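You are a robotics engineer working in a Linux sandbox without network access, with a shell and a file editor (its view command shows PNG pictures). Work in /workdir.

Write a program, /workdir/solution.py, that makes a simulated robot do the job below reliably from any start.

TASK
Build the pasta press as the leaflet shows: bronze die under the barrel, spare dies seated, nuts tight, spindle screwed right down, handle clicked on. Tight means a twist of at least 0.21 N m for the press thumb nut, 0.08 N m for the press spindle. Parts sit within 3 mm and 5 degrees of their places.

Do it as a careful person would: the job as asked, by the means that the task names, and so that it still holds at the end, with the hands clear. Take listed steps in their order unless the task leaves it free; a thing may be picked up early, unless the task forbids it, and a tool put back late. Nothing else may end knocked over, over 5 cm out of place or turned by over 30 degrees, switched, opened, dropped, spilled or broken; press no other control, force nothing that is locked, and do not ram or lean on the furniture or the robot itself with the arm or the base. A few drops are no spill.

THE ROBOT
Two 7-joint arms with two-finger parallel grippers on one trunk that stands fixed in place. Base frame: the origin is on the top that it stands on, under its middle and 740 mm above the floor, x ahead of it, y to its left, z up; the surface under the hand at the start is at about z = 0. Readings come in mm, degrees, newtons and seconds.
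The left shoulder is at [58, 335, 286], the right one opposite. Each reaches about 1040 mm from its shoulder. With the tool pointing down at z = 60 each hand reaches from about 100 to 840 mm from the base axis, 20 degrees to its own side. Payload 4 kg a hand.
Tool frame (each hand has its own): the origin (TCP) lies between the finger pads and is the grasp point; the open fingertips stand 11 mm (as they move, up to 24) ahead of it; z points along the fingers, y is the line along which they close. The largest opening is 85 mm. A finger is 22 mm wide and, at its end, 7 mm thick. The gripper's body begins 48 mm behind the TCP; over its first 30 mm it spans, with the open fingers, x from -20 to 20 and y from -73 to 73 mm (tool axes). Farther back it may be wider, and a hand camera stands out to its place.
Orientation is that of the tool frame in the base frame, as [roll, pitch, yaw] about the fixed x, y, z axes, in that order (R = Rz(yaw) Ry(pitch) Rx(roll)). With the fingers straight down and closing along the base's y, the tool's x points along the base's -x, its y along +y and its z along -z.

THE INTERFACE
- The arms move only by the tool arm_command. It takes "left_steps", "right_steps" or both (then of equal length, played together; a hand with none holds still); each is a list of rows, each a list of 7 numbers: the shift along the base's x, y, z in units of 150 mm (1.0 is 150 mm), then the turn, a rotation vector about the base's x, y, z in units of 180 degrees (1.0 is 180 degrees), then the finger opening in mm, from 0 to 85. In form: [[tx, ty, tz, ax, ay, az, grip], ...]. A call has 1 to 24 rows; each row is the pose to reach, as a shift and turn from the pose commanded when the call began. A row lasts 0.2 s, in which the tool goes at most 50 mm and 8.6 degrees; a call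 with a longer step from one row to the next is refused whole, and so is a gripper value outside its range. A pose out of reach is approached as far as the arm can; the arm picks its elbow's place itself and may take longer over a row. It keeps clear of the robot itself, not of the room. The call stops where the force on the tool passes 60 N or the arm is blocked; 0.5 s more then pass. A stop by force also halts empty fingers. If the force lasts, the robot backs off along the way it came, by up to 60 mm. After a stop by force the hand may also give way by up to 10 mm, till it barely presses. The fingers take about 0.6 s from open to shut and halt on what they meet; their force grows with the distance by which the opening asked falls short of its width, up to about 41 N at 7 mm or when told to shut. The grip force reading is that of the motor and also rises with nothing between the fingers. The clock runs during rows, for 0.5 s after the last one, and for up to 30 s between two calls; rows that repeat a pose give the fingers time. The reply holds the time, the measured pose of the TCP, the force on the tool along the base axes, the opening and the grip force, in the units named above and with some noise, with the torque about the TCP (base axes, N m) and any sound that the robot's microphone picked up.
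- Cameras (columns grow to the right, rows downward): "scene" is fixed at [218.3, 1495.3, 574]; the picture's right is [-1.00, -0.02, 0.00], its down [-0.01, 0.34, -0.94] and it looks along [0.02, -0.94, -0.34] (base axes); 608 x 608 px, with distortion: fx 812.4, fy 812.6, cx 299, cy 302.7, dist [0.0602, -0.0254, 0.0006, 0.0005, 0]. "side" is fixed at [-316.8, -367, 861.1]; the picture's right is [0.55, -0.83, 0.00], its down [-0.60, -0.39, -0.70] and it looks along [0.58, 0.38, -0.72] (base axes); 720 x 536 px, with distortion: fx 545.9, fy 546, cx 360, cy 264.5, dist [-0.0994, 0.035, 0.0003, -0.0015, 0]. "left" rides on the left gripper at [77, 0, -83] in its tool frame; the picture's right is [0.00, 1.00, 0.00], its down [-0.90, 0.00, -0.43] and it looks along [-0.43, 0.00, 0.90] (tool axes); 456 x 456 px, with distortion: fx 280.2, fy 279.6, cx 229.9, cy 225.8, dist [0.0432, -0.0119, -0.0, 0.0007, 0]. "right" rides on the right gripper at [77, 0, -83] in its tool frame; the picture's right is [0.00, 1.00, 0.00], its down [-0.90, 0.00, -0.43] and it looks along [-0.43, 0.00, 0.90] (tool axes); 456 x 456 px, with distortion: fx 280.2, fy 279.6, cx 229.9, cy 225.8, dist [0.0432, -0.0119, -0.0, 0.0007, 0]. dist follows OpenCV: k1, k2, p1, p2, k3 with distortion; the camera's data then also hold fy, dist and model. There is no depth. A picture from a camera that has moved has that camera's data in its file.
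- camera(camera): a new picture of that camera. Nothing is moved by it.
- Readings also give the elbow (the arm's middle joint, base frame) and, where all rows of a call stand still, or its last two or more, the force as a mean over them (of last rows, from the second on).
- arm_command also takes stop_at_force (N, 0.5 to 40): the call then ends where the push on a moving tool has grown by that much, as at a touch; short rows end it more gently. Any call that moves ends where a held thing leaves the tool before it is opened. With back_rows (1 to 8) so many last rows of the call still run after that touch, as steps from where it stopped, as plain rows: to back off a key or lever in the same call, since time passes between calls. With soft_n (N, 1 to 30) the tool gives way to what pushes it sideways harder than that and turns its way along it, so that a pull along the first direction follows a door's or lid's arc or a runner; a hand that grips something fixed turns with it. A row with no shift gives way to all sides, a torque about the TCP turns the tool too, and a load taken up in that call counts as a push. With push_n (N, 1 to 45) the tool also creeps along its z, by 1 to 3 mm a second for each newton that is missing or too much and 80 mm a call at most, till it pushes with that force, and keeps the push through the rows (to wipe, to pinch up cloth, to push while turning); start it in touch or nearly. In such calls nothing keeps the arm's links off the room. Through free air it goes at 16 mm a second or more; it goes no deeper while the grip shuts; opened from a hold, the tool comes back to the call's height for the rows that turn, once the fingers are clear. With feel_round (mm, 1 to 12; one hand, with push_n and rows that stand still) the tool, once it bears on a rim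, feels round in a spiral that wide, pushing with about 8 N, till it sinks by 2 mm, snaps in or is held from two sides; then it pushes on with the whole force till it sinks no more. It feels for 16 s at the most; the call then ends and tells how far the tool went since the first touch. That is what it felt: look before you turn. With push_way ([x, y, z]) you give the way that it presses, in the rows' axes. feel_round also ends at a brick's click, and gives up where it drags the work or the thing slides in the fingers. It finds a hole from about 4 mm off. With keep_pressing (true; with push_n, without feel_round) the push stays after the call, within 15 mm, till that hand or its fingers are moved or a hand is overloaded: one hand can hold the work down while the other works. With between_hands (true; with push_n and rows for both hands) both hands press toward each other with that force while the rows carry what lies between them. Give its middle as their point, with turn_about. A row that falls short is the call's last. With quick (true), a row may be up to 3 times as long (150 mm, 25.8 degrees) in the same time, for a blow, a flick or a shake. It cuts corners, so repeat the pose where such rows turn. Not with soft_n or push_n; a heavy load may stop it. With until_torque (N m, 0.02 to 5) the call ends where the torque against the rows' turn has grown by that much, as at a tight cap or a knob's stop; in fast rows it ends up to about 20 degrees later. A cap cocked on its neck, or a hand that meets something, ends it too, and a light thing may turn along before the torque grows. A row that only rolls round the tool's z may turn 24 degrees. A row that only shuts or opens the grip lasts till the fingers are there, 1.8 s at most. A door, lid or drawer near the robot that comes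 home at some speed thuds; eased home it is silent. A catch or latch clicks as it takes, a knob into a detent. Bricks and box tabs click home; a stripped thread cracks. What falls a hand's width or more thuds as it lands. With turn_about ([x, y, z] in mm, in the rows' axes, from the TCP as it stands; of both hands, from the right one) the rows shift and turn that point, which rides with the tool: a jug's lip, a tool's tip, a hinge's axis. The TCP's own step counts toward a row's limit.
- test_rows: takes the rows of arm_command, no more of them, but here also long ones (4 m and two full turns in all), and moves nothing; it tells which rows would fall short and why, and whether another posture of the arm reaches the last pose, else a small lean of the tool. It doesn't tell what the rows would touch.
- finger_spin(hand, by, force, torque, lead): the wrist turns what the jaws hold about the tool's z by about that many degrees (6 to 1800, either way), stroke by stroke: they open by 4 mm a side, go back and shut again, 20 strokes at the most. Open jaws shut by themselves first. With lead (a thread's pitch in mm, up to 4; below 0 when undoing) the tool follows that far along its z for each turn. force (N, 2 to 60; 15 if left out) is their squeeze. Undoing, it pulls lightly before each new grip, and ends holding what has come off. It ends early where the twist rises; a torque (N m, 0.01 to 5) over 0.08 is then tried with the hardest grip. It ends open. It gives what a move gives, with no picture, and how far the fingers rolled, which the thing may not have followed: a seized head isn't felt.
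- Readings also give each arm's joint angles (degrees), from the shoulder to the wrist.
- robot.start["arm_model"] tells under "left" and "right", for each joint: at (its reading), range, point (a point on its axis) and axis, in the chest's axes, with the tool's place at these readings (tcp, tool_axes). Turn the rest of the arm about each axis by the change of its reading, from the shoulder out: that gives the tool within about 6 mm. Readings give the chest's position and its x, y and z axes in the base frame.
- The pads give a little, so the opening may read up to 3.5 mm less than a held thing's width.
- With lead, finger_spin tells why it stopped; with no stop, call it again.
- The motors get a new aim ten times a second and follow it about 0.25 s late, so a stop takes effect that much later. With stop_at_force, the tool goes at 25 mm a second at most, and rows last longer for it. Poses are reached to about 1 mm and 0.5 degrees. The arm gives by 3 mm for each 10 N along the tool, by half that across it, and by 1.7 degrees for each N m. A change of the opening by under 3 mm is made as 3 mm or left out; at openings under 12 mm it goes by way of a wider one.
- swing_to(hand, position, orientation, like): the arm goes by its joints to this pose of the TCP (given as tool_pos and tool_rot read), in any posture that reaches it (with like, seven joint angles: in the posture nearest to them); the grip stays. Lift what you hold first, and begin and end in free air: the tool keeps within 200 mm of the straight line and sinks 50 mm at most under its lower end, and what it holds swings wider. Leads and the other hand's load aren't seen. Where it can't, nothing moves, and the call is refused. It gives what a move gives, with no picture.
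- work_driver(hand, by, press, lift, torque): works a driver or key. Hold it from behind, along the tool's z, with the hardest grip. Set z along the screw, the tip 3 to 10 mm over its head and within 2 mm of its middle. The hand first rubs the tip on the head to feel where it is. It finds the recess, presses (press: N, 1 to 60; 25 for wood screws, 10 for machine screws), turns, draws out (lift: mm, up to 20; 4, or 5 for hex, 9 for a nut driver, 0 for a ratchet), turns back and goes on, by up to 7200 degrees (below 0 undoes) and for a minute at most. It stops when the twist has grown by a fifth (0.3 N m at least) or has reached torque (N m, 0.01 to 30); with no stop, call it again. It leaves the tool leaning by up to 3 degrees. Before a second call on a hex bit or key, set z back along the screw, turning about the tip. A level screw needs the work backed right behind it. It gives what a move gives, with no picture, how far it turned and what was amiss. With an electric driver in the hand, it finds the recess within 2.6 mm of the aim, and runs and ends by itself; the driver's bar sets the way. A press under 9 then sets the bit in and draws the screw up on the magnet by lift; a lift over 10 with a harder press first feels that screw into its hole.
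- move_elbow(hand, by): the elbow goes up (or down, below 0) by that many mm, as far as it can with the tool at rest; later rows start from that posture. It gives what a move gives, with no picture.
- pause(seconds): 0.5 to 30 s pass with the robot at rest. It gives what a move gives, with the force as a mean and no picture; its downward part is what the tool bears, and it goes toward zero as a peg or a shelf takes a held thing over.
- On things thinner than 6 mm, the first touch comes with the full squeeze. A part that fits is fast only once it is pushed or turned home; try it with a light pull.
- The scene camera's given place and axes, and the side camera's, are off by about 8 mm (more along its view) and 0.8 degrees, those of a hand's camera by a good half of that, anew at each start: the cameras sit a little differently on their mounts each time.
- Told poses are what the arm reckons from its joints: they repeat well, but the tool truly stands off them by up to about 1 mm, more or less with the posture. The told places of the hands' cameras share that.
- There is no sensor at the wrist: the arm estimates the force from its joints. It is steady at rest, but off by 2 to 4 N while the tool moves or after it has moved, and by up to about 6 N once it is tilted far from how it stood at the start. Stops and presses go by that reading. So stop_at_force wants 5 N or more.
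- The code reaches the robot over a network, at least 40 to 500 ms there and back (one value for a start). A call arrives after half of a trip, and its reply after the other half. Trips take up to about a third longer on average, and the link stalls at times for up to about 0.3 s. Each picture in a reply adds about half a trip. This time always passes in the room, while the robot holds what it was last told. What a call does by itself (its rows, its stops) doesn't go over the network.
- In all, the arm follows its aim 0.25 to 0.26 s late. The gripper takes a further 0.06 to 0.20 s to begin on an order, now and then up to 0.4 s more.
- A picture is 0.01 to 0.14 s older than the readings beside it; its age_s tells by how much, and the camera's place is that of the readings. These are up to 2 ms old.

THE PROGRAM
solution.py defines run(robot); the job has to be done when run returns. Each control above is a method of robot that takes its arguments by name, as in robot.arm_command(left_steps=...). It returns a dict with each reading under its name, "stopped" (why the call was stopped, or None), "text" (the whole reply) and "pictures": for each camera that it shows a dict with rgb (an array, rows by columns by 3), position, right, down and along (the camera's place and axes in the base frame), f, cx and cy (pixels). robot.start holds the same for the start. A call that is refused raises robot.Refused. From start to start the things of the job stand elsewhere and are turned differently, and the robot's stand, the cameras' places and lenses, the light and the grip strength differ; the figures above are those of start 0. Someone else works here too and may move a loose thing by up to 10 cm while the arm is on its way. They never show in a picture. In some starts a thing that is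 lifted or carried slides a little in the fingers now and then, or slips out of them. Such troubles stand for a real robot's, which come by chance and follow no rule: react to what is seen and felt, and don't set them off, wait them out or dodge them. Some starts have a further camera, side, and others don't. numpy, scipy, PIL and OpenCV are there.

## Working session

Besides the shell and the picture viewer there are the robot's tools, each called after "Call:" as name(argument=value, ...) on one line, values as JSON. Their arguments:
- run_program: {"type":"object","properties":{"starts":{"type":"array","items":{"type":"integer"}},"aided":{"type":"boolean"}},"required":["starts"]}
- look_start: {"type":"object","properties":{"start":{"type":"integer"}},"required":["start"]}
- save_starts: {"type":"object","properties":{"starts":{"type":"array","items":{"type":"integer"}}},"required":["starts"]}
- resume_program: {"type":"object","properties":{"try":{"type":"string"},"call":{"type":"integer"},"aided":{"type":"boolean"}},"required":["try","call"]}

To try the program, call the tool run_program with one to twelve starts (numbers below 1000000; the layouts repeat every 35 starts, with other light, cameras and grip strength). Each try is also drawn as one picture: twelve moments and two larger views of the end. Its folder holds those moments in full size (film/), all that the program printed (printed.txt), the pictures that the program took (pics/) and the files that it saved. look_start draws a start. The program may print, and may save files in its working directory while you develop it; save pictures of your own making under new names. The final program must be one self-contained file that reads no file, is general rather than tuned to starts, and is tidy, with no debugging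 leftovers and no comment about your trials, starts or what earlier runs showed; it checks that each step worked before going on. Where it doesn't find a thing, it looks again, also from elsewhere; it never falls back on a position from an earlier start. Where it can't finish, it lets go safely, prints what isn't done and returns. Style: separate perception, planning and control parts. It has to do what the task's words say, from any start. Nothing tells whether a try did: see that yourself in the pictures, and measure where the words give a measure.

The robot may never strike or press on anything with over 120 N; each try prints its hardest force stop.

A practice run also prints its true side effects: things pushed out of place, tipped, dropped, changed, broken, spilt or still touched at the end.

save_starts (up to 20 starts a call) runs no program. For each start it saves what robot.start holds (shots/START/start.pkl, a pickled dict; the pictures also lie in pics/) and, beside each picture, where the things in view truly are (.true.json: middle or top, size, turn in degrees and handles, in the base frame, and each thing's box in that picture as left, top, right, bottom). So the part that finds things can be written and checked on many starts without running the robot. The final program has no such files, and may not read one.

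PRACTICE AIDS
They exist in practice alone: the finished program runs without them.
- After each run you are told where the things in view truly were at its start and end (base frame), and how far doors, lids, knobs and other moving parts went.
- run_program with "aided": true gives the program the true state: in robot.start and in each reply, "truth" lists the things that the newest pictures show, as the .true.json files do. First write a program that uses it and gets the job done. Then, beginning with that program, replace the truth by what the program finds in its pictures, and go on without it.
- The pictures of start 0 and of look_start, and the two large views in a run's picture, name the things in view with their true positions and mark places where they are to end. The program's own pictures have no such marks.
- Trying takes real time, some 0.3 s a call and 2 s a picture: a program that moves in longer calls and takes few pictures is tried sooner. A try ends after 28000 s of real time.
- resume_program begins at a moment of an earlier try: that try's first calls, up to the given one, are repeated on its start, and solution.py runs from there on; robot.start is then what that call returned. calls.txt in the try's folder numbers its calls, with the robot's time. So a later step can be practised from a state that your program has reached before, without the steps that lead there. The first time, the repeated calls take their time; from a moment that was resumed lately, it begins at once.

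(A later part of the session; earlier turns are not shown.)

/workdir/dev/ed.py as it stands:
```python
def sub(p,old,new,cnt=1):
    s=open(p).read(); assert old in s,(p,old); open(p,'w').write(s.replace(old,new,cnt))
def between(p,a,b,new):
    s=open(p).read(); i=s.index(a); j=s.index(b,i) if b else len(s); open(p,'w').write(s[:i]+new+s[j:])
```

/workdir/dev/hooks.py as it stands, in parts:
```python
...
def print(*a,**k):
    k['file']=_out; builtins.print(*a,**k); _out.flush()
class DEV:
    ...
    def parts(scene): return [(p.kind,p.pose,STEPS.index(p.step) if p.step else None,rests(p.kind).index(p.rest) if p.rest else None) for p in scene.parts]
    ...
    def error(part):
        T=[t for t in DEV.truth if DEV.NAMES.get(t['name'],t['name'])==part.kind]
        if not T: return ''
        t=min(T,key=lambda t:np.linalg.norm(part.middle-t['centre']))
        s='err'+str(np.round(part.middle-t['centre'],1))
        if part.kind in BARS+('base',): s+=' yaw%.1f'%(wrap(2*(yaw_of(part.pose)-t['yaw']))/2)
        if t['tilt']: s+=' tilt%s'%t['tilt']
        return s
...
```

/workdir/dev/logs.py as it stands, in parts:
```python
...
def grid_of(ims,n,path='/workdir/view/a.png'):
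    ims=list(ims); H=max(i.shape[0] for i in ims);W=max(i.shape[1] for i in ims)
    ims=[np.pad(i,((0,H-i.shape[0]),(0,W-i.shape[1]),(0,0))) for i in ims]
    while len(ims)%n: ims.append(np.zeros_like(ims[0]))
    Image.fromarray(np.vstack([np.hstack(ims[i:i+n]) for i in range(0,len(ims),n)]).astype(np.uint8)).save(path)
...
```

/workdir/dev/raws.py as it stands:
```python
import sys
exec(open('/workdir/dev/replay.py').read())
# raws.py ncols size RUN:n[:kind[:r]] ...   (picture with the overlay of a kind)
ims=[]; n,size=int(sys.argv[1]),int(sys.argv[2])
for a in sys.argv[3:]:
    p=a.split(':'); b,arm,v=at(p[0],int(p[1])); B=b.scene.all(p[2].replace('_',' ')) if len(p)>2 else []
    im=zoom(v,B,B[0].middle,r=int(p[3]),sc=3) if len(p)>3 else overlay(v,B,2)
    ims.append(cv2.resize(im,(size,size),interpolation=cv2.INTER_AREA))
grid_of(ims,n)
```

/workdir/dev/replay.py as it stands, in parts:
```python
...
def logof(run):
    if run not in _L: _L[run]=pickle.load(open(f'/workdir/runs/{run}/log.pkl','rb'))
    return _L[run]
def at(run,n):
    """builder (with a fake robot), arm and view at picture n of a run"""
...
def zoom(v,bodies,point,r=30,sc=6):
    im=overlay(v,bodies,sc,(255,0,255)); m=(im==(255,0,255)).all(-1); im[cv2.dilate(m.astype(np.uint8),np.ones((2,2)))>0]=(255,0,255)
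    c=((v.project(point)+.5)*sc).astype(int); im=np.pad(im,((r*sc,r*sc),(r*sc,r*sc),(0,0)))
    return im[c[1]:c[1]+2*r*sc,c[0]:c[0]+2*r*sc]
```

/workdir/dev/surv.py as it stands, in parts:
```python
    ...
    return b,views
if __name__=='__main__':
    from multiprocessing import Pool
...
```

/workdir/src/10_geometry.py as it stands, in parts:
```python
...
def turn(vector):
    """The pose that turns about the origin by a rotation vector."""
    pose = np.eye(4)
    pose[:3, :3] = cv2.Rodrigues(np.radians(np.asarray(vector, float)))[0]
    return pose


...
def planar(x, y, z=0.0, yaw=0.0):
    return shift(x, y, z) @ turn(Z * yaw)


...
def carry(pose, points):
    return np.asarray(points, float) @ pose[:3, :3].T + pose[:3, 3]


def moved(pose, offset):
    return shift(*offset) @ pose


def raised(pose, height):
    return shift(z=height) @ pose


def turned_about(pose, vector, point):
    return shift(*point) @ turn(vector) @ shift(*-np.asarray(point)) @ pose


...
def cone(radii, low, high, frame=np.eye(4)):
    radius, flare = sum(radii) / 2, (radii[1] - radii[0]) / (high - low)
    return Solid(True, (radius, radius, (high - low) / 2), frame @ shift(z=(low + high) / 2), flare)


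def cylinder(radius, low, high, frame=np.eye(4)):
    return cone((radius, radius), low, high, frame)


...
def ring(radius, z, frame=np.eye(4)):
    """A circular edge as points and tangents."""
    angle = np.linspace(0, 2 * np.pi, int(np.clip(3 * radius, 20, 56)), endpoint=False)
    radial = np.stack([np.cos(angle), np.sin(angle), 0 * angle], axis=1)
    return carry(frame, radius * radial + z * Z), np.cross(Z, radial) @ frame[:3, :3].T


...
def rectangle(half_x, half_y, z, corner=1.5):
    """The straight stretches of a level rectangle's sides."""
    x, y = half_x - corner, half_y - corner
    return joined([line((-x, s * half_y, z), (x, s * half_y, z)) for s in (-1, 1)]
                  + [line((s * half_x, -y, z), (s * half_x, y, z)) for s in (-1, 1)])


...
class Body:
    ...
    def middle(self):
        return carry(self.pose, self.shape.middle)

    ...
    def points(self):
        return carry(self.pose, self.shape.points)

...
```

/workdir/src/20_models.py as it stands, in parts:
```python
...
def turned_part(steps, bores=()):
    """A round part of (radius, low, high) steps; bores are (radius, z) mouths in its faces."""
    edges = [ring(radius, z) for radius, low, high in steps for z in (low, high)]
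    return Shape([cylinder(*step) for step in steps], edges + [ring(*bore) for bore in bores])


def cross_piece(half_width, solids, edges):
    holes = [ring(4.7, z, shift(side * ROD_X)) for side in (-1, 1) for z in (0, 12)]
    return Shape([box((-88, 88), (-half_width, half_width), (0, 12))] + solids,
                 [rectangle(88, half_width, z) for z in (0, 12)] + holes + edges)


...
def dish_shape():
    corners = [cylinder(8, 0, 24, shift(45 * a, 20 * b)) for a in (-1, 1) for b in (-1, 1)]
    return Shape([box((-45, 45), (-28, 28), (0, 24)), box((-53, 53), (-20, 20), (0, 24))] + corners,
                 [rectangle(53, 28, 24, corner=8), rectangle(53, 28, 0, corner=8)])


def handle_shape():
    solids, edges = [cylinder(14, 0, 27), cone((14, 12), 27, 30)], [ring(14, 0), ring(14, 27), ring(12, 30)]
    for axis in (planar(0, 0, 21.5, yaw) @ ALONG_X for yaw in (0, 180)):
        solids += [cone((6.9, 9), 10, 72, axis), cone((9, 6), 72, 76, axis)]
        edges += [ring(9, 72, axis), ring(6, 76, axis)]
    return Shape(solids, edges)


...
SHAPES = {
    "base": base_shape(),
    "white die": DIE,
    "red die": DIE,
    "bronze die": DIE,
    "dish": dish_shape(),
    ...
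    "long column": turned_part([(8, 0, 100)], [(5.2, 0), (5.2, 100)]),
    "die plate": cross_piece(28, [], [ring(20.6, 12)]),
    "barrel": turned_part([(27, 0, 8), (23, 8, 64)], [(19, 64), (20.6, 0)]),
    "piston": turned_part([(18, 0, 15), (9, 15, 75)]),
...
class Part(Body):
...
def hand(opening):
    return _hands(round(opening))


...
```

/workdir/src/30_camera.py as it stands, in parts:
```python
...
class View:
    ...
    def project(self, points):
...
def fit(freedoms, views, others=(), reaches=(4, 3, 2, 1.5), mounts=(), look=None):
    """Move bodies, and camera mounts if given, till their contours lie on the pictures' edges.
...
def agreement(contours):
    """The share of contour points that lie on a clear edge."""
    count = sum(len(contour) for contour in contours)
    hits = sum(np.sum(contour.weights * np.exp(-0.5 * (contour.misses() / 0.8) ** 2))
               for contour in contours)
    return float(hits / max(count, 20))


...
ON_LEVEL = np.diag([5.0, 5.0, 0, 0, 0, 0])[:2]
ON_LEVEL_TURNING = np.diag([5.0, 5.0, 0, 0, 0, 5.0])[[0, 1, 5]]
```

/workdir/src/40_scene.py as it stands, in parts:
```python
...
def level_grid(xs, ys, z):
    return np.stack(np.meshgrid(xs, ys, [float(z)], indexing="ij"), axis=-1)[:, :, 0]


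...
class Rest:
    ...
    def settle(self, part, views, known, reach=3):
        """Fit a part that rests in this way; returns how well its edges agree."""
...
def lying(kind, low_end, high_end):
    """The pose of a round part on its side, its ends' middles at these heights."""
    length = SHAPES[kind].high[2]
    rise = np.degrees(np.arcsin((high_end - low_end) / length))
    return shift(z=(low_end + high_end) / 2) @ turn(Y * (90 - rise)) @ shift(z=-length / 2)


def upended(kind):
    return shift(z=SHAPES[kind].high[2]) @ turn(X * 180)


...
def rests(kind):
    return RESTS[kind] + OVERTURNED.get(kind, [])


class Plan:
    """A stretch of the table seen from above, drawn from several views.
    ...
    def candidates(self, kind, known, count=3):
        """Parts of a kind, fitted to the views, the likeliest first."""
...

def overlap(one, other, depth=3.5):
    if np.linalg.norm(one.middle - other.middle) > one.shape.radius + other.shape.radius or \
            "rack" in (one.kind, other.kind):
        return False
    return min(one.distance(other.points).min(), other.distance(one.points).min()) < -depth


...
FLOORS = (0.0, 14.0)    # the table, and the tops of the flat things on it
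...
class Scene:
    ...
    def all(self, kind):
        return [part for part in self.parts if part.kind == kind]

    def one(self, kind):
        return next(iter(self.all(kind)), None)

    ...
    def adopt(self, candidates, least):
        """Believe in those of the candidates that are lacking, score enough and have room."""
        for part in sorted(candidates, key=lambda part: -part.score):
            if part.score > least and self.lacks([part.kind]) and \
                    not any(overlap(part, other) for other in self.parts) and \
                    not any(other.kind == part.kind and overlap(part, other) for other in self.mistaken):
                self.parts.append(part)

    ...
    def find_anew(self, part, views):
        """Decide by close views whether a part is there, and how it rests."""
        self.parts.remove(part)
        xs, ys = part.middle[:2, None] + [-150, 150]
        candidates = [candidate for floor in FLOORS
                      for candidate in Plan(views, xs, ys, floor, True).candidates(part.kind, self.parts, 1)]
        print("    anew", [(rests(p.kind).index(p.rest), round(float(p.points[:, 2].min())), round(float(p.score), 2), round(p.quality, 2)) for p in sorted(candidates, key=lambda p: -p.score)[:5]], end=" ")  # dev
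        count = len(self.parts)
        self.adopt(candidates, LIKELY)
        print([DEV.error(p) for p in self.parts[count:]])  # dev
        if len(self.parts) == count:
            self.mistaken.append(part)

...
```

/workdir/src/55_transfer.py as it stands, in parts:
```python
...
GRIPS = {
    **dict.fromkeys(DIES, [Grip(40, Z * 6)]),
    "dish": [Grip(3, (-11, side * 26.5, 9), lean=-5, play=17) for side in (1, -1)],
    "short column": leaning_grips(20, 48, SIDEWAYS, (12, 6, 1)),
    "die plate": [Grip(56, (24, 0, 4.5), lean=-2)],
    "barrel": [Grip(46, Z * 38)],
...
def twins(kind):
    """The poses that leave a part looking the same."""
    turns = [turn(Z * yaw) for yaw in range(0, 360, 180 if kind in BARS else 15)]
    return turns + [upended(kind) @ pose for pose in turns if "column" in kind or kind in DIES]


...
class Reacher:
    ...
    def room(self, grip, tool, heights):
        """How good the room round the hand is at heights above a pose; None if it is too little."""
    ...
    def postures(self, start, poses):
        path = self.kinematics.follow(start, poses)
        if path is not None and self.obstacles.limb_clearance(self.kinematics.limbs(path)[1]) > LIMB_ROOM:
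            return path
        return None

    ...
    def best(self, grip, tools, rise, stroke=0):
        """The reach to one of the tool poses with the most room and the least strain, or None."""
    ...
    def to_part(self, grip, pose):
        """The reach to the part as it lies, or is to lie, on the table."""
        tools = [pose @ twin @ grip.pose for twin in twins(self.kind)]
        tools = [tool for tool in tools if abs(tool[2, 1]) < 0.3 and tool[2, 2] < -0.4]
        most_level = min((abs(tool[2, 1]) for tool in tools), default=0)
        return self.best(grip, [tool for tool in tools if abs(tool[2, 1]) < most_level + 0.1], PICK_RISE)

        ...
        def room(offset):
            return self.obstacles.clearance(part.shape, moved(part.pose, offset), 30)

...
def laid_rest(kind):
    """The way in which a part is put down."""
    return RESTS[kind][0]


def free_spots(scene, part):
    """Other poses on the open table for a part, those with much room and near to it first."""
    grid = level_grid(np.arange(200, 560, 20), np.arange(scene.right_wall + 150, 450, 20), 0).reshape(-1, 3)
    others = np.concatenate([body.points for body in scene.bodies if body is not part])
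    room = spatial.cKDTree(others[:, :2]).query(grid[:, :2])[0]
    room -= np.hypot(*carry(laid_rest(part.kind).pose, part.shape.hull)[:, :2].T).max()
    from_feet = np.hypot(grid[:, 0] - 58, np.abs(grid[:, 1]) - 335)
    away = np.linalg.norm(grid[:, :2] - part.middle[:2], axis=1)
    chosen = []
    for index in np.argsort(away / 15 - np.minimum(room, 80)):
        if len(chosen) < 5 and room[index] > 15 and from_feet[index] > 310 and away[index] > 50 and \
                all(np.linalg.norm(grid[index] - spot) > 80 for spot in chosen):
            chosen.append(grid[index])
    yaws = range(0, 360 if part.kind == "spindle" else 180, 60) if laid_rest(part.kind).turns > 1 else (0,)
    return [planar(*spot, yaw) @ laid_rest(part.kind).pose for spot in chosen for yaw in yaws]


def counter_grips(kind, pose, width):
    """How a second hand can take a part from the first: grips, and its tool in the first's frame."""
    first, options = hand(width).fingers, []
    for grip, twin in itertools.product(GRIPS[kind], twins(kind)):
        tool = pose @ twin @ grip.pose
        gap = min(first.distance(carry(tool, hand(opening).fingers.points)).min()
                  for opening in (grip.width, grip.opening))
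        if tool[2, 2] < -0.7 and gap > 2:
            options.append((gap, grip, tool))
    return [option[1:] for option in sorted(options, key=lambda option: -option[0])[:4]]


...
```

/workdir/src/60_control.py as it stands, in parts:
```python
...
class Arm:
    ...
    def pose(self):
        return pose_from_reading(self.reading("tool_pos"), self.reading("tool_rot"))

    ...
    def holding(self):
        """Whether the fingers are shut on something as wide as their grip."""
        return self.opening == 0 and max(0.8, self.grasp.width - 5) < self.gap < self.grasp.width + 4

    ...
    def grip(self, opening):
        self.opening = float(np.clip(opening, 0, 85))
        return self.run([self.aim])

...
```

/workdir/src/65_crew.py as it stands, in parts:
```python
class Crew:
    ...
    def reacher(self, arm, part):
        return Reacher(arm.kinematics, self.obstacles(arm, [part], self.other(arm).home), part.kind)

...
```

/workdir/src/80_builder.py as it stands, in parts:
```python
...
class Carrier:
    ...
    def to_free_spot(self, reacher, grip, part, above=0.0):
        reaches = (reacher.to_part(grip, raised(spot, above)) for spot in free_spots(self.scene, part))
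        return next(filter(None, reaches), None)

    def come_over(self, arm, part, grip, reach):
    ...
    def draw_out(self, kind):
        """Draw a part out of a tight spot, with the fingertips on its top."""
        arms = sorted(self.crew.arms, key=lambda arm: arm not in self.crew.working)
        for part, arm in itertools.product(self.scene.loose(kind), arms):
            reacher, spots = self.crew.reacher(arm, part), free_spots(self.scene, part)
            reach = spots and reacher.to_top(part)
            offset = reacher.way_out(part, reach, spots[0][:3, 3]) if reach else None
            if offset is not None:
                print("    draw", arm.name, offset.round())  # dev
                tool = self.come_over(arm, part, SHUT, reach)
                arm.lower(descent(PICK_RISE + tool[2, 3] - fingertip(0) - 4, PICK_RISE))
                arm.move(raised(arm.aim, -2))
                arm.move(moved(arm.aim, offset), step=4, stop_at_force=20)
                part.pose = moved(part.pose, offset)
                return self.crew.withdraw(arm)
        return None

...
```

View /workdir/view/a.png

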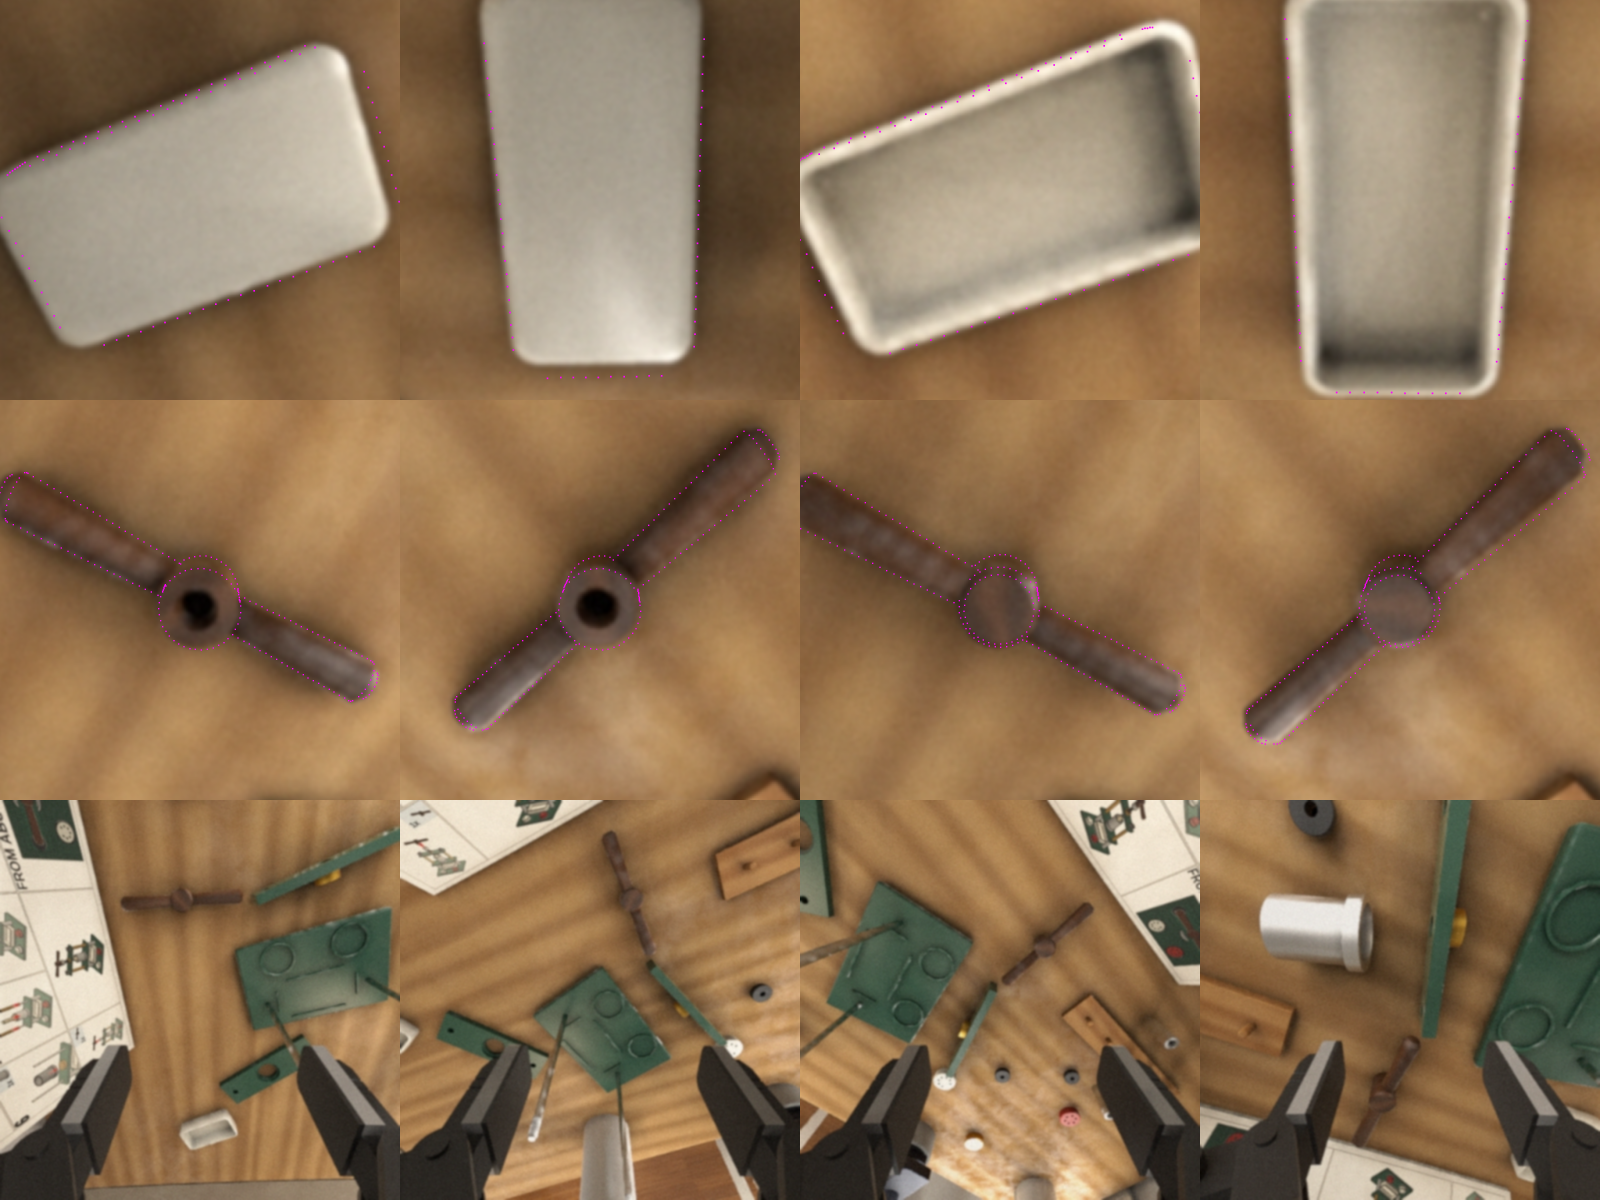

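```bash
cd /workdir && cat > dev/t24.py <<'E'
exec(open('/workdir/dev/replay.py').read())
b,arm,v=at('025_start0',48)
print(arm.name,arm.part.kind)
part=arm.part; grip=GRIPS['bridge'][0].holding(arm.hold.pose)
print(arm.hold.pose.round(2))
spots=free_spots(b.scene,part); print([s[:2,3] for s in spots[::3]])
r=b.crew.reacher(arm,part)
for s in spots:
  tools=[raised(s,5)@t@grip.pose for t in twins('bridge')]
  print([carry(tool,hand(grip.width).whole.hull)[:,2].min().round(1) for tool in tools], [r.room(grip,t,[0,30,70]) for t in tools],r.kinematics.postures(tools).round()[:,0], bool(r.to_part(grip,raised(s,5))))
E
python3 dev/t24.py; python3 dev/raws.py 3 500 025_start0:{13:die_plate:60,14:die_plate:60,49:die_plate:60}
```

```text
left bridge
[[ 1.    0.    0.   -0.37]
 [ 0.   -1.   -0.    0.32]
 [ 0.    0.   -1.   26.44]
 [ 0.    0.    0.    1.  ]]Traceback (most recent call last):
  File "/workdir/dev/t24.py", line 6, in <module>
    spots=free_spots(b.scene,part); print([s[:2,3] for s in spots[::3]])
  File "/workdir/src/55_transfer.py", line 269, in free_spots
    grid = level_grid(np.arange(200, 560, 20), np.arange(scene.right_wall + 150, 450, 20), 0).reshape(-1, 3)
                                                         ~~~~~~~~~~~~~~~~~^~~~~
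TypeError: unsupported operand type(s) for +: 'NoneType' and 'int'
Traceback (most recent call last):
  File "/workdir/dev/raws.py", line 6, in <module>
    p=a.split(':'); b,arm,v=at(p[0],int(p[1])); B=b.scene.all(p[2].replace('_',' ')) if len(p)>2 else []
                            ~~^^^^^^^^^^^^^^^^
  File "<string>", line 10, in at
IndexError: list index out of range
```

```bash
cd /workdir && cp runs/024_start0/state00.pkl runs/025_start0/ && python3 dev/t24.py
```

```text
left bridge
[[ 1.    0.    0.   -0.37]
 [ 0.   -1.   -0.    0.32]
 [ 0.    0.   -1.   26.44]
 [ 0.    0.    0.    1.  ]]
[array([ 540., -342.])]
[np.float64(8.4), np.float64(8.4)] [18.0, 18.0] [nan nan] False
[np.float64(8.4), np.float64(8.4)] [18.0, 18.0] [nan nan] False
[np.float64(8.4), np.float64(8.4)] [18.0, 18.0] [nan nan] False
```

```bash
cd /workdir && cat > /tmp/e.py <<'E'
exec(open('/workdir/dev/ed.py').read())
p='/workdir/src/55_transfer.py'
between(p,'def free_spots(','def counter_grips','''def free_spots(scene, part, shoulder):
    """Other poses on the open table at which an arm may leave a part, roomy and near ones first."""
    grid = level_grid(np.arange(200, 600, 20), np.arange(scene.right_wall + 150, 500, 20), 0).reshape(-1, 3)
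    from_feet = np.hypot(grid[:, 0] - shoulder[0], np.abs(grid[:, 1]) - abs(shoulder[1]))
    from_arm, away = (np.linalg.norm(grid[:, :2] - point[:2], axis=1) for point in (shoulder, part.middle))
    fair = (from_feet > 310) & (from_arm < 700) & (away > 50)
    grid, away, rest = grid[fair], away[fair], laid_rest(part.kind)
    others = spatial.cKDTree(np.concatenate([body.points[:, :2] for body in scene.bodies if body is not part]))
    poses = [turn(Z * yaw) @ rest.pose for yaw in range(0, rest.turns, 60)]
    outlines = [10 * np.unique((carry(pose, part.shape.points)[:, :2] / 10).round(), axis=0) for pose in poses]
    rooms = np.array([others.query(grid[:, None, :2] + outline, distance_upper_bound=80)[0].min(axis=1)
                      for outline in outlines]).clip(0, 80)
    chosen = []
    for index in np.argsort(away / 15 - rooms.max(axis=0)):
        if len(chosen) < 6 and all(np.linalg.norm(grid[index] - grid[other]) > 80 for other in chosen):
            chosen.append(index)
    return [moved(poses[i], grid[index]) for index in chosen
            for i in np.argsort(-rooms[:, index]) if rooms[i, index] > 15]


''')
p='/workdir/src/80_builder.py'
sub(p,'''        reaches = (reacher.to_part(grip, raised(spot, above)) for spot in free_spots(self.scene, part))
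        return next(filter(None, reaches), None)
''','''        spots = free_spots(self.scene, part, reacher.kinematics.shoulder)
        return next(filter(None, (reacher.to_part(grip, raised(spot, above)) for spot in spots)), None)
''')
sub(p,"reacher, spots = self.crew.reacher(arm, part), free_spots(self.scene, part)","reacher, spots = self.crew.reacher(arm, part), free_spots(self.scene, part, arm.kinematics.shoulder)")
E
python3 /tmp/e.py; sed -i 's/free_spots(b.scene,part)/free_spots(b.scene,part,arm.kinematics.shoulder)/; s/^print(arm.hold.pose.round(2))/t=time.time(); free_spots(b.scene,part,arm.kinematics.shoulder); print(time.time()-t)/' dev/t24.py; python3 dev/t24.py
```

```text
left bridge
0.10263299942016602
[array([580., 438.]), array([460., 298.]), array([440.,  58.])]
[np.float64(8.4), np.float64(8.4)] [18.0, 18.0] [-12.  nan] True
[np.float64(8.4), np.float64(8.4)] [18.0, 18.0] [-12. -12.] True
[np.float64(8.4), np.float64(8.4)] [18.0, 18.0] [-9. -9.] True
[np.float64(8.4), np.float64(8.4)] [18.0, 18.0] [4. 4.] True
[np.float64(8.4), np.float64(8.4)] [18.0, 18.0] [4. 4.] True
[np.float64(8.4), np.float64(8.4)] [18.0, 18.0] [44. 44.] True
[np.float64(8.4), np.float64(8.4)] [18.0, 18.0] [35. 35.] True
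[np.float64(8.4), np.float64(8.4)] [18.0, 18.0] [53. 53.] True
```

```bash
cd /workdir && cat > dev/find_n.py <<'E'
exec(open('/workdir/dev/replay.py').read())
run,kind=sys.argv[1],sys.argv[2]
L=logof(run)['log']; out=[]
for e in L:
    if e['held'] is not None and e['parts'][e['held']][0]==kind: out.append(e['n'])
print(run,kind,out)
E
python3 dev/find_n.py 023_start5 'die plate'; python3 dev/find_n.py 023_start7 'die plate'; python3 dev/find_n.py 023_start7 'bronze die';python3 dev/find_n.py 023_start7 'white die'
```

```text
023_start5 die plate [42]
023_start7 die plate [40]
023_start7 bronze die [46]
023_start7 white die [19, 20]
```

```bash
cd /workdir && python3 dev/raws.py 3 500 023_start5:{40:die_plate:90,43:die_plate:90,44:die_plate:90} 023_start7:{38:die_plate:90,41:die_plate:90,42:die_plate:90}
```

```text
Traceback (most recent call last):
  File "/workdir/dev/raws.py", line 8, in <module>
    ims.append(cv2.resize(im,(size,size),interpolation=cv2.INTER_AREA))
               ~~~~~~~~~~^^^^^^^^^^^^^^^^^^^^^^^^^^^^^^^^^^^^^^^^^^^^^
cv2.error: OpenCV(4.12.0) /io/opencv/modules/imgproc/src/resize.cpp:4208: error: (-215:Assertion failed) !ssize.empty() in function 'resize'
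```

```bash
cd /workdir && python3 dev/raws.py 3 500 023_start5:{40:die_plate,41:die_plate,43:die_plate} 023_start7:{38:die_plate,39:die_plate,41:die_plate} && echo ok
```

```text
ok
```

View /workdir/view/a.png

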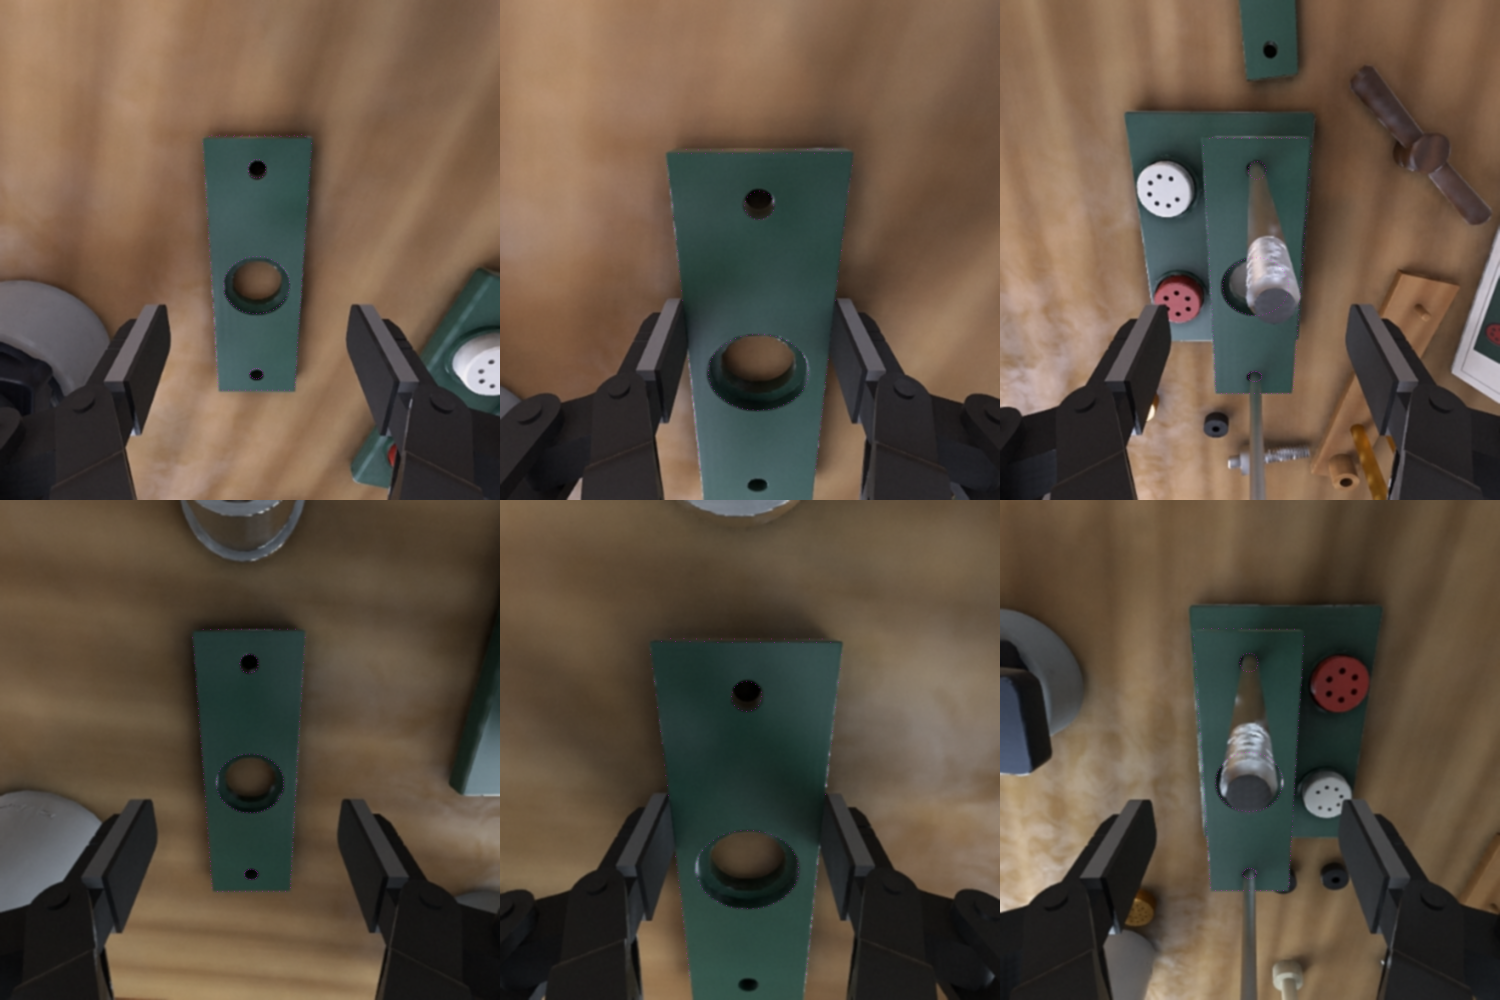

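```bash
cd /workdir && cat > /tmp/e.py <<'E'
exec(open('/workdir/dev/ed.py').read())
p='/workdir/src/20_models.py'
sub(p,"[rectangle(53, 28, 24, corner=8), rectangle(53, 28, 0, corner=8)])","[rectangle(53, 28, 24, corner=8), rectangle(50, 25, 24, corner=6), rectangle(53, 28, 0, corner=8)])")
sub(p,"solids, edges = [cylinder(14, 0, 27), cone((14, 12), 27, 30)], [ring(14, 0), ring(14, 27), ring(12, 30)]","""solids = [cylinder(14, 0, 27), cone((14, 12), 27, 30)]
    edges = [ring(6.5, 0), ring(14, 0), ring(14, 27), ring(12, 30)]""")
sub(p,"cross_piece(28, [], [ring(20.6, 12)])","cross_piece(28, [], [ring(20.6, 12), ring(15.5, 0)])")
E
python3 /tmp/e.py; cat > dev/anew.py <<'E'
exec(open('/workdir/dev/replay.py').read())
def hyp(run,n0,kind,cnt=4):
    V=[at(run,n)[2] for n in range(n0,n0+cnt)]; b=at(run,n0)[0]; sc=b.scene
    part=min(sc.all(kind),key=lambda p:np.linalg.norm(V[0].project(p.middle)-228)); sc.parts.remove(part)
    xs,ys=part.middle[:2,None]+[-150,150]
    C=[c for floor in FLOORS for c in Plan(V,xs,ys,floor,True).candidates(kind,sc.parts,1)]
    print(run,n0,kind,DEV.error(part))
    for c in sorted(C,key=lambda p:-p.score)[:4]:
        K=fit({c:ON_LEVEL*.01},V,sc.parts,(1.5,)); N=sum(map(len,K)); a=agreement(K)
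        print('   rest',rests(kind).index(c.rest),'z',round(c.points[:,2].min()),'score %.2f q %.2f N %d'%(c.score,a,N),'ev',[round(N*(a-h)) for h in(.1,.2,.3)])
if __name__=='__main__':
  for a in sys.argv[1:]:
    p=a.split(':'); hyp(p[0],int(p[1]),p[2].replace('_',' '))
E
python3 dev/anew.py 024_start0:{22:nut,31:nut} 025_start0:{22:handle,31:handle,40:bridge,57:dish,66:dish,77:barrel,86:barrel}
```

```text
024_start0 22 nut err[ 0.  -1.  -0.5] tilt180
   rest 1 z 0 score 0.46 q 0.56 N 486 ev [222, 174, 125]
   rest 0 z 0 score 0.34 q 0.45 N 329 ev [114, 82, 49]
   rest 1 z 14 score 0.17 q 0.27 N 492 ev [83, 34, -15]
   rest 2 z 0 score 0.14 q 0.23 N 390 ev [49, 10, -29]
024_start0 31 nut err[ 1.   1.  -0.5]
   rest 0 z 0 score 0.59 q 0.72 N 299 ev [186, 156, 127]
   rest 1 z 0 score 0.34 q 0.41 N 440 ev [137, 93, 49]
   rest 0 z 14 score 0.14 q 0.20 N 304 ev [30, 0, -30]
   rest 1 z 14 score 0.13 q 0.18 N 451 ev [36, -9, -54]
025_start0 22 handle 
   rest 1 z 0 score 0.28 q 0.41 N 889 ev [277, 188, 99]
   rest 0 z 0 score 0.07 q 0.12 N 927 ev [22, -71, -164]
   rest 1 z 14 score 0.06 q 0.12 N 887 ev [14, -74, -163]
   rest 0 z 14 score 0.04 q 0.10 N 926 ev [1, -91, -184]
025_start0 31 handle 
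   rest 0 z 0 score 0.26 q 0.37 N 925 ev [248, 156, 63]
   rest 1 z 14 score 0.19 q 0.27 N 888 ev [154, 65, -24]
   rest 1 z 0 score 0.18 q 0.25 N 887 ev [136, 47, -42]
   rest 0 z 14 score 0.07 q 0.14 N 931 ev [35, -58, -152]
025_start0 40 bridge err[ 2.  0. -0.] yaw0.0 tilt180
   rest 1 z 0 score 0.40 q 0.48 N 653 ev [246, 181, 115]
   rest 1 z 14 score 0.10 q 0.15 N 645 ev [34, -30, -95]
   rest 0 z 14 score 0.08 q 0.20 N 930 ev [96, 3, -90]
   rest 0 z 0 score 0.07 q 0.18 N 917 ev [71, -21, -113]
025_start0 57 dish err[-4.  0.  0.] yaw0.0 tilt180
   rest 1 z 0 score 0.43 q 0.53 N 317 ev [137, 105, 73]
   rest 0 z 0 score 0.25 q 0.31 N 565 ev [121, 65, 8]
   rest 0 z 14 score 0.15 q 0.19 N 569 ev [52, -5, -62]
   rest 1 z 14 score 0.12 q 0.15 N 321 ev [17, -15, -47]
025_start0 66 dish err[1. 1. 0.] yaw0.0
   rest 1 z 0 score 0.64 q 0.85 N 300 ev [224, 194, 164]
   rest 0 z 0 score 0.50 q 0.66 N 548 ev [309, 254, 199]
   rest 0 z 14 score 0.20 q 0.24 N 549 ev [79, 24, -31]
   rest 1 z 14 score 0.19 q 0.24 N 300 ev [41, 11, -19]
025_start0 77 barrel err[ 0. -1.  0.] tilt180
   rest 2 z 0 score 0.33 q 0.46 N 577 ev [208, 150, 92]
   rest 0 z 0 score 0.10 q 0.22 N 788 ev [96, 17, -61]
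   rest 0 z 14 score 0.07 q 0.25 N 807 ev [117, 36, -44]
   rest 2 z 14 score 0.06 q 0.21 N 583 ev [62, 4, -55]
025_start0 86 barrel err[-21.  61.   7.] tilt94
   rest 1 z 0 score 0.12 q 0.22 N 750 ev [93, 18, -57]
   rest 1 z 14 score 0.10 q 0.17 N 790 ev [58, -21, -100]
   rest 1 z 14 score 0.08 q 0.15 N 734 ev [35, -38, -111]
   rest 1 z 0 score 0.07 q 0.13 N 753 ev [19, -56, -131]
```

```bash
cd /workdir && cat > /tmp/e.py <<'E'
exec(open('/workdir/dev/ed.py').read())
p='/workdir/src/40_scene.py'
sub(p,'''def overlap(one''','''def evidence(part, views, others):
    """How many more of a part's contour points lie on clear edges than would by chance."""
    contours = fit({part: 0 * ON_LEVEL}, views, others, (1.5,))
    return sum(map(len, contours)) * (agreement(contours) - 0.2)


def overlap(one''')
sub(p,'''        """Believe in those of the candidates that are lacking, score enough and have room."""
        for part in sorted(candidates, key=lambda part: -part.score):''','''        """Believe in the first of the candidates that are lacking, score enough and have room."""
        for part in candidates:''')
sub(p,'''        print("    anew", [(rests(p.kind).index(p.rest), round(float(p.points[:, 2].min())), round(float(p.score), 2), round(p.quality, 2)) for p in sorted(candidates, key=lambda p: -p.score)[:5]], end=" ")  # dev
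''','''        candidates.sort(key=lambda candidate: -evidence(candidate, views, self.parts))
        print("    anew", [(rests(p.kind).index(p.rest), round(float(p.points[:, 2].min())), round(float(p.score), 2), round(p.quality, 2), round(evidence(p, views, self.parts))) for p in candidates[:4]], end=" ")  # dev
''')
E
python3 /tmp/e.py; cat > dev/t24.py <<'E'
exec(open('/workdir/dev/replay.py').read())
run,n0,kind='025_start0',86,'barrel'
V=[at(run,n)[2] for n in range(n0,n0+4)]; b=at(run,n0)[0]; sc=b.scene
sc.find_anew(sc.one(kind),V); p=sc.one(kind)
grid_of([zoom(v,[p],p.middle,r=66,sc=3) for v in V],4)
E
python3 dev/t24.py
```

```text
    anew [(1, 0, 0.12, 0.22, 18), (1, 14, 0.1, 0.17, -21), (1, 14, 0.08, 0.15, -38), (1, 0, 0.07, 0.12, -56)] ['err[3.  0.6 0.2] tilt94']
```

View /workdir/view/a.png

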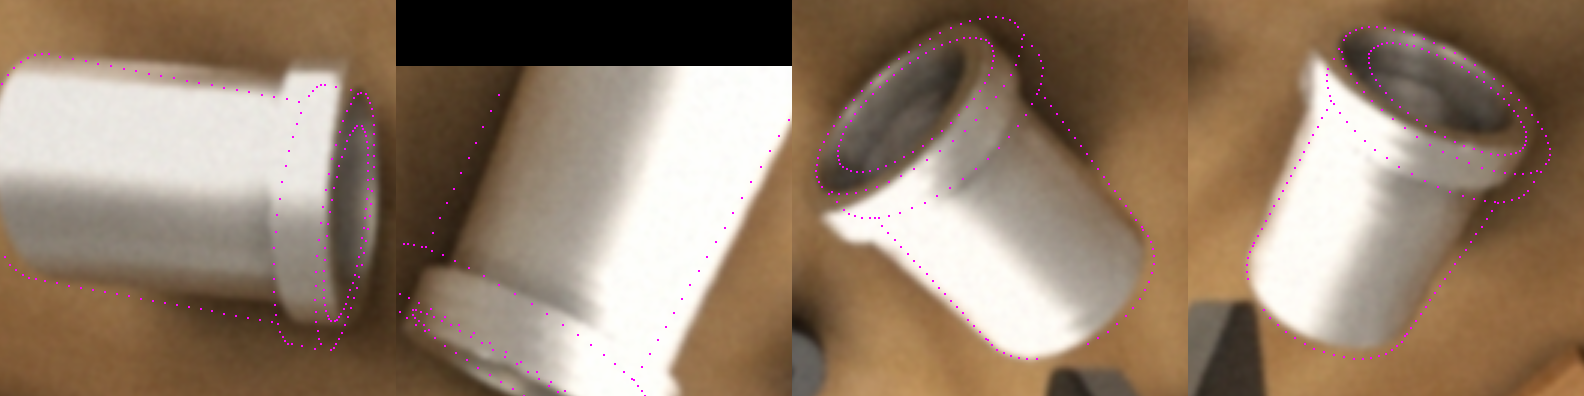

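```bash
cd /workdir && cat > /tmp/e.py <<'E'
exec(open('/workdir/dev/ed.py').read())
p='/workdir/src/40_scene.py'
sub(p,'''def evidence(part''','''def polish(part, views, others):
    """Fit a loose part from several poses round its own, and keep the best."""
    start, middle, poses = part.pose, part.middle, {}
    for yaw, offset in itertools.product((0, -10, 10) if part.rest.turns > 1 else (0,), (0 * X, X, -X, Y, -Y)):
        part.pose = moved(turned_about(start, Z * yaw, middle), 4 * offset)
        poses[part.rest.settle(part, views, others)] = part.pose
    part.pose = poses[max(poses)]


def evidence(part''')
sub(p,'''        candidates.sort(key=lambda candidate: -evidence''','''        for candidate in sorted(candidates, key=lambda candidate: -candidate.score)[:4]:
            polish(candidate, views, self.parts)
        candidates.sort(key=lambda candidate: -evidence''')
E
python3 /tmp/e.py; time python3 dev/t24.py
```

```text
    anew [(1, 0, 0.12, 0.22, 26), (1, 0, 0.07, 0.12, 9), (1, 14, 0.1, 0.17, -28), (1, 14, 0.08, 0.15, -50)] ['err[-1.   0.6  0.2] tilt94']
real	0m10.950s
user	0m10.124s
sys	0m0.160s
```

View /workdir/view/a.png

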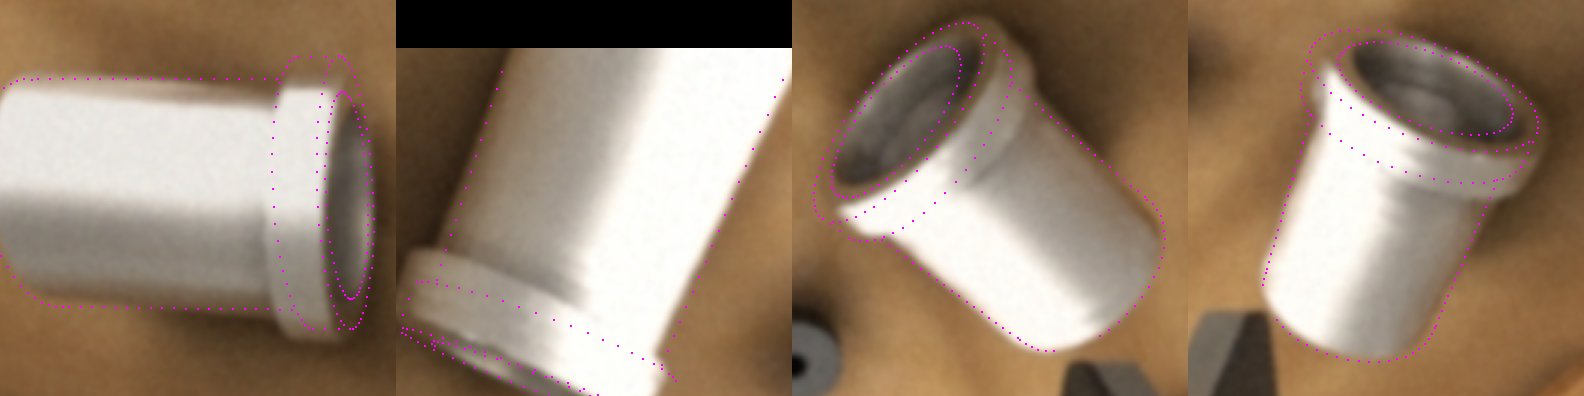

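```bash
cd /workdir && cat > dev/t24.py <<'E'
exec(open('/workdir/dev/replay.py').read())
sets=[]
for n0 in (77,86):
    V=[at('025_start0',n)[2] for n in range(n0,n0+4)]; b=at('025_start0',n0)[0]
    t=[t for t in DEV.truth if t['name']=='press barrel'][0]; print(t)
    sets.append((V,t))
def q(R,h,r,bore):
    SHAPES['barrel']=turned_part([(R,0,h),(r,h,64)],[(19,64),(bore,0)]); out=[]
    V,t=sets[0]; p=Part('barrel',planar(*t['centre'][:2],0)@upended('barrel')); fit({p:ON_LEVEL},V,[],(3,2)); out.append(agreement(fit({p:ON_LEVEL},V,[],(2,1.5))))
    V,t=sets[1]; best=0
    for yaw in (0,180):
        p=Part('barrel',planar(*t['centre'][:2],0,t['yaw']+90+yaw)@lying('barrel',R+.5,r)); fit({p:ON_LEVEL_TURNING},V,[],(3,2)); a=agreement(fit({p:ON_LEVEL_TURNING},V,[],(2,1.5)))
        if a>best: best,bp=a,p
    return np.round(out+[best],2),bp
for R,h,r,bore in itertools.product((26,27),(8,10),(22,23),(20.6,)): print(R,h,r,bore,q(R,h,r,bore)[0])
p=q(27,10,23,20.6)[1]; grid_of([zoom(v,[p],p.middle,r=66,sc=3) for v in sets[1][0]],4)
E
python3 dev/t24.py
```

```text
{'name': 'press barrel', 'centre': [540.0, -341.0, 32.0], 'size': [54.0, 53.0, 64.0], 'yaw': -22.0, 'tilt': 180, 'foot_top_z': [0.0, 64.0]}
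{'name': 'press barrel', 'centre': [321.0, 17.0, 25.0], 'size': [54.0, 53.0, 64.0], 'yaw': 21.0, 'tilt': 94, 'foot_top_z': [-8.0, 59.0]}
26 8 22 20.6 [0.32 0.35]
26 8 23 20.6 [0.31 0.37]
26 10 22 20.6 [0.32 0.36]
26 10 23 20.6 [0.32 0.41]
27 8 22 20.6 [0.45 0.33]
27 8 23 20.6 [0.46 0.41]
27 10 22 20.6 [0.45 0.37]
27 10 23 20.6 [0.46 0.46]
```

View /workdir/view/a.png

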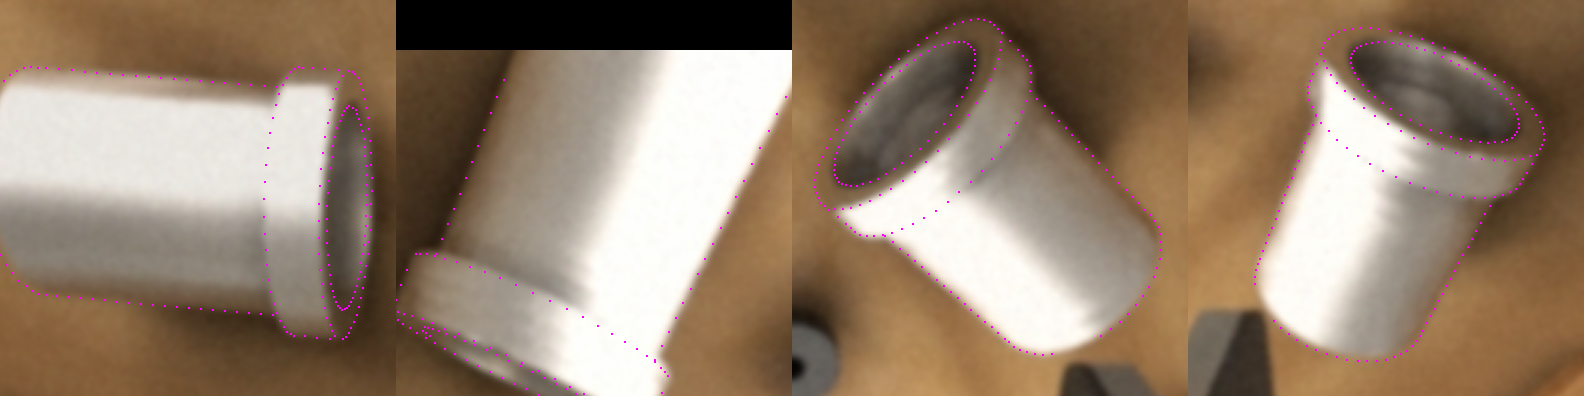

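```bash
cd /workdir && sed -i 's/turned_part(\[(27, 0, 8), (23, 8, 64)\]/turned_part([(27, 0, 10), (23, 10, 64)]/' src/20_models.py && cat > dev/t24.py <<'E'
exec(open('/workdir/dev/replay.py').read())
for a in sys.argv[1:]:
    run,n0,kind=a.split(':'); n0=int(n0); kind=kind.replace('_',' ')
    V=[at(run,n)[2] for n in range(n0,n0+4)]; b=at(run,n0)[0]; sc=b.scene
    t=time.time(); sc.find_anew(min(sc.all(kind),key=lambda p:np.linalg.norm(V[0].project(p.middle)-228)),V); print(a,round(time.time()-t))
E
python3 dev/t24.py 024_start0:{22:nut,31:nut} 025_start0:{22:handle,31:handle,40:bridge,57:dish,66:dish,77:barrel,86:barrel}
```

```text
    anew [(1, 0, 0.46, 0.56, 174), (0, 0, 0.34, 0.44, 82), (1, 14, 0.17, 0.27, 34), (2, 0, 0.14, 0.23, 10)] ['err[-0.2 -0.8 -0.5] tilt180']
024_start0:22:nut 4
    anew [(0, 0, 0.59, 0.72, 156), (1, 0, 0.34, 0.41, 93), (0, 14, 0.14, 0.2, 0), (1, 14, 0.13, 0.18, -9)] ['err[-0.6  1.1 -0.5]']
024_start0:31:nut 3
    anew [(1, 0, 0.28, 0.41, 188), (0, 0, 0.07, 0.12, -71), (1, 14, 0.06, 0.12, -74), (0, 14, 0.04, 0.1, -88)] ['']
025_start0:22:handle 7
    anew [(0, 0, 0.26, 0.37, 156), (1, 14, 0.19, 0.27, 65), (1, 0, 0.18, 0.25, 47), (0, 14, 0.07, 0.14, -59)] ['']
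025_start0:31:handle 7
    anew [(1, 0, 0.4, 0.47, 181), (0, 14, 0.08, 0.2, 2), (0, 0, 0.07, 0.18, -21), (1, 14, 0.1, 0.15, -30)] ['err[-0.6  0.1  0. ] yaw-0.0 tilt180']
025_start0:40:bridge 5
    anew [(1, 14, 0.12, 0.15, -13), (1, 0, 0.43, 0.53, -19), (0, 14, 0.15, 0.19, -22), (0, 0, 0.25, 0.31, -57)] ['err[-1.3  3.7 14. ] yaw-1.1 tilt180']
025_start0:57:dish 8
    anew [(0, 14, 0.2, 0.24, 24), (1, 14, 0.19, 0.24, 11), (1, 0, 0.64, 0.85, -10), (0, 0, 0.5, 0.66, -27)] ['err[-2.1  1.3 14. ] yaw0.1']
025_start0:66:dish 9
    anew [(2, 0, 0.33, 0.45, 146), (0, 14, 0.07, 0.24, 35), (0, 0, 0.1, 0.22, 17), (2, 14, 0.06, 0.21, 4)] ['err[-0.6 -0.7  0. ] tilt180']
025_start0:77:barrel 3
    anew [(1, 0, 0.12, 0.22, 27), (1, 0, 0.07, 0.12, -9), (1, 14, 0.09, 0.15, -44), (1, 14, 0.08, 0.15, -56)] ['err[-1.1  0.7  0.2] tilt94']
025_start0:86:barrel 9
```

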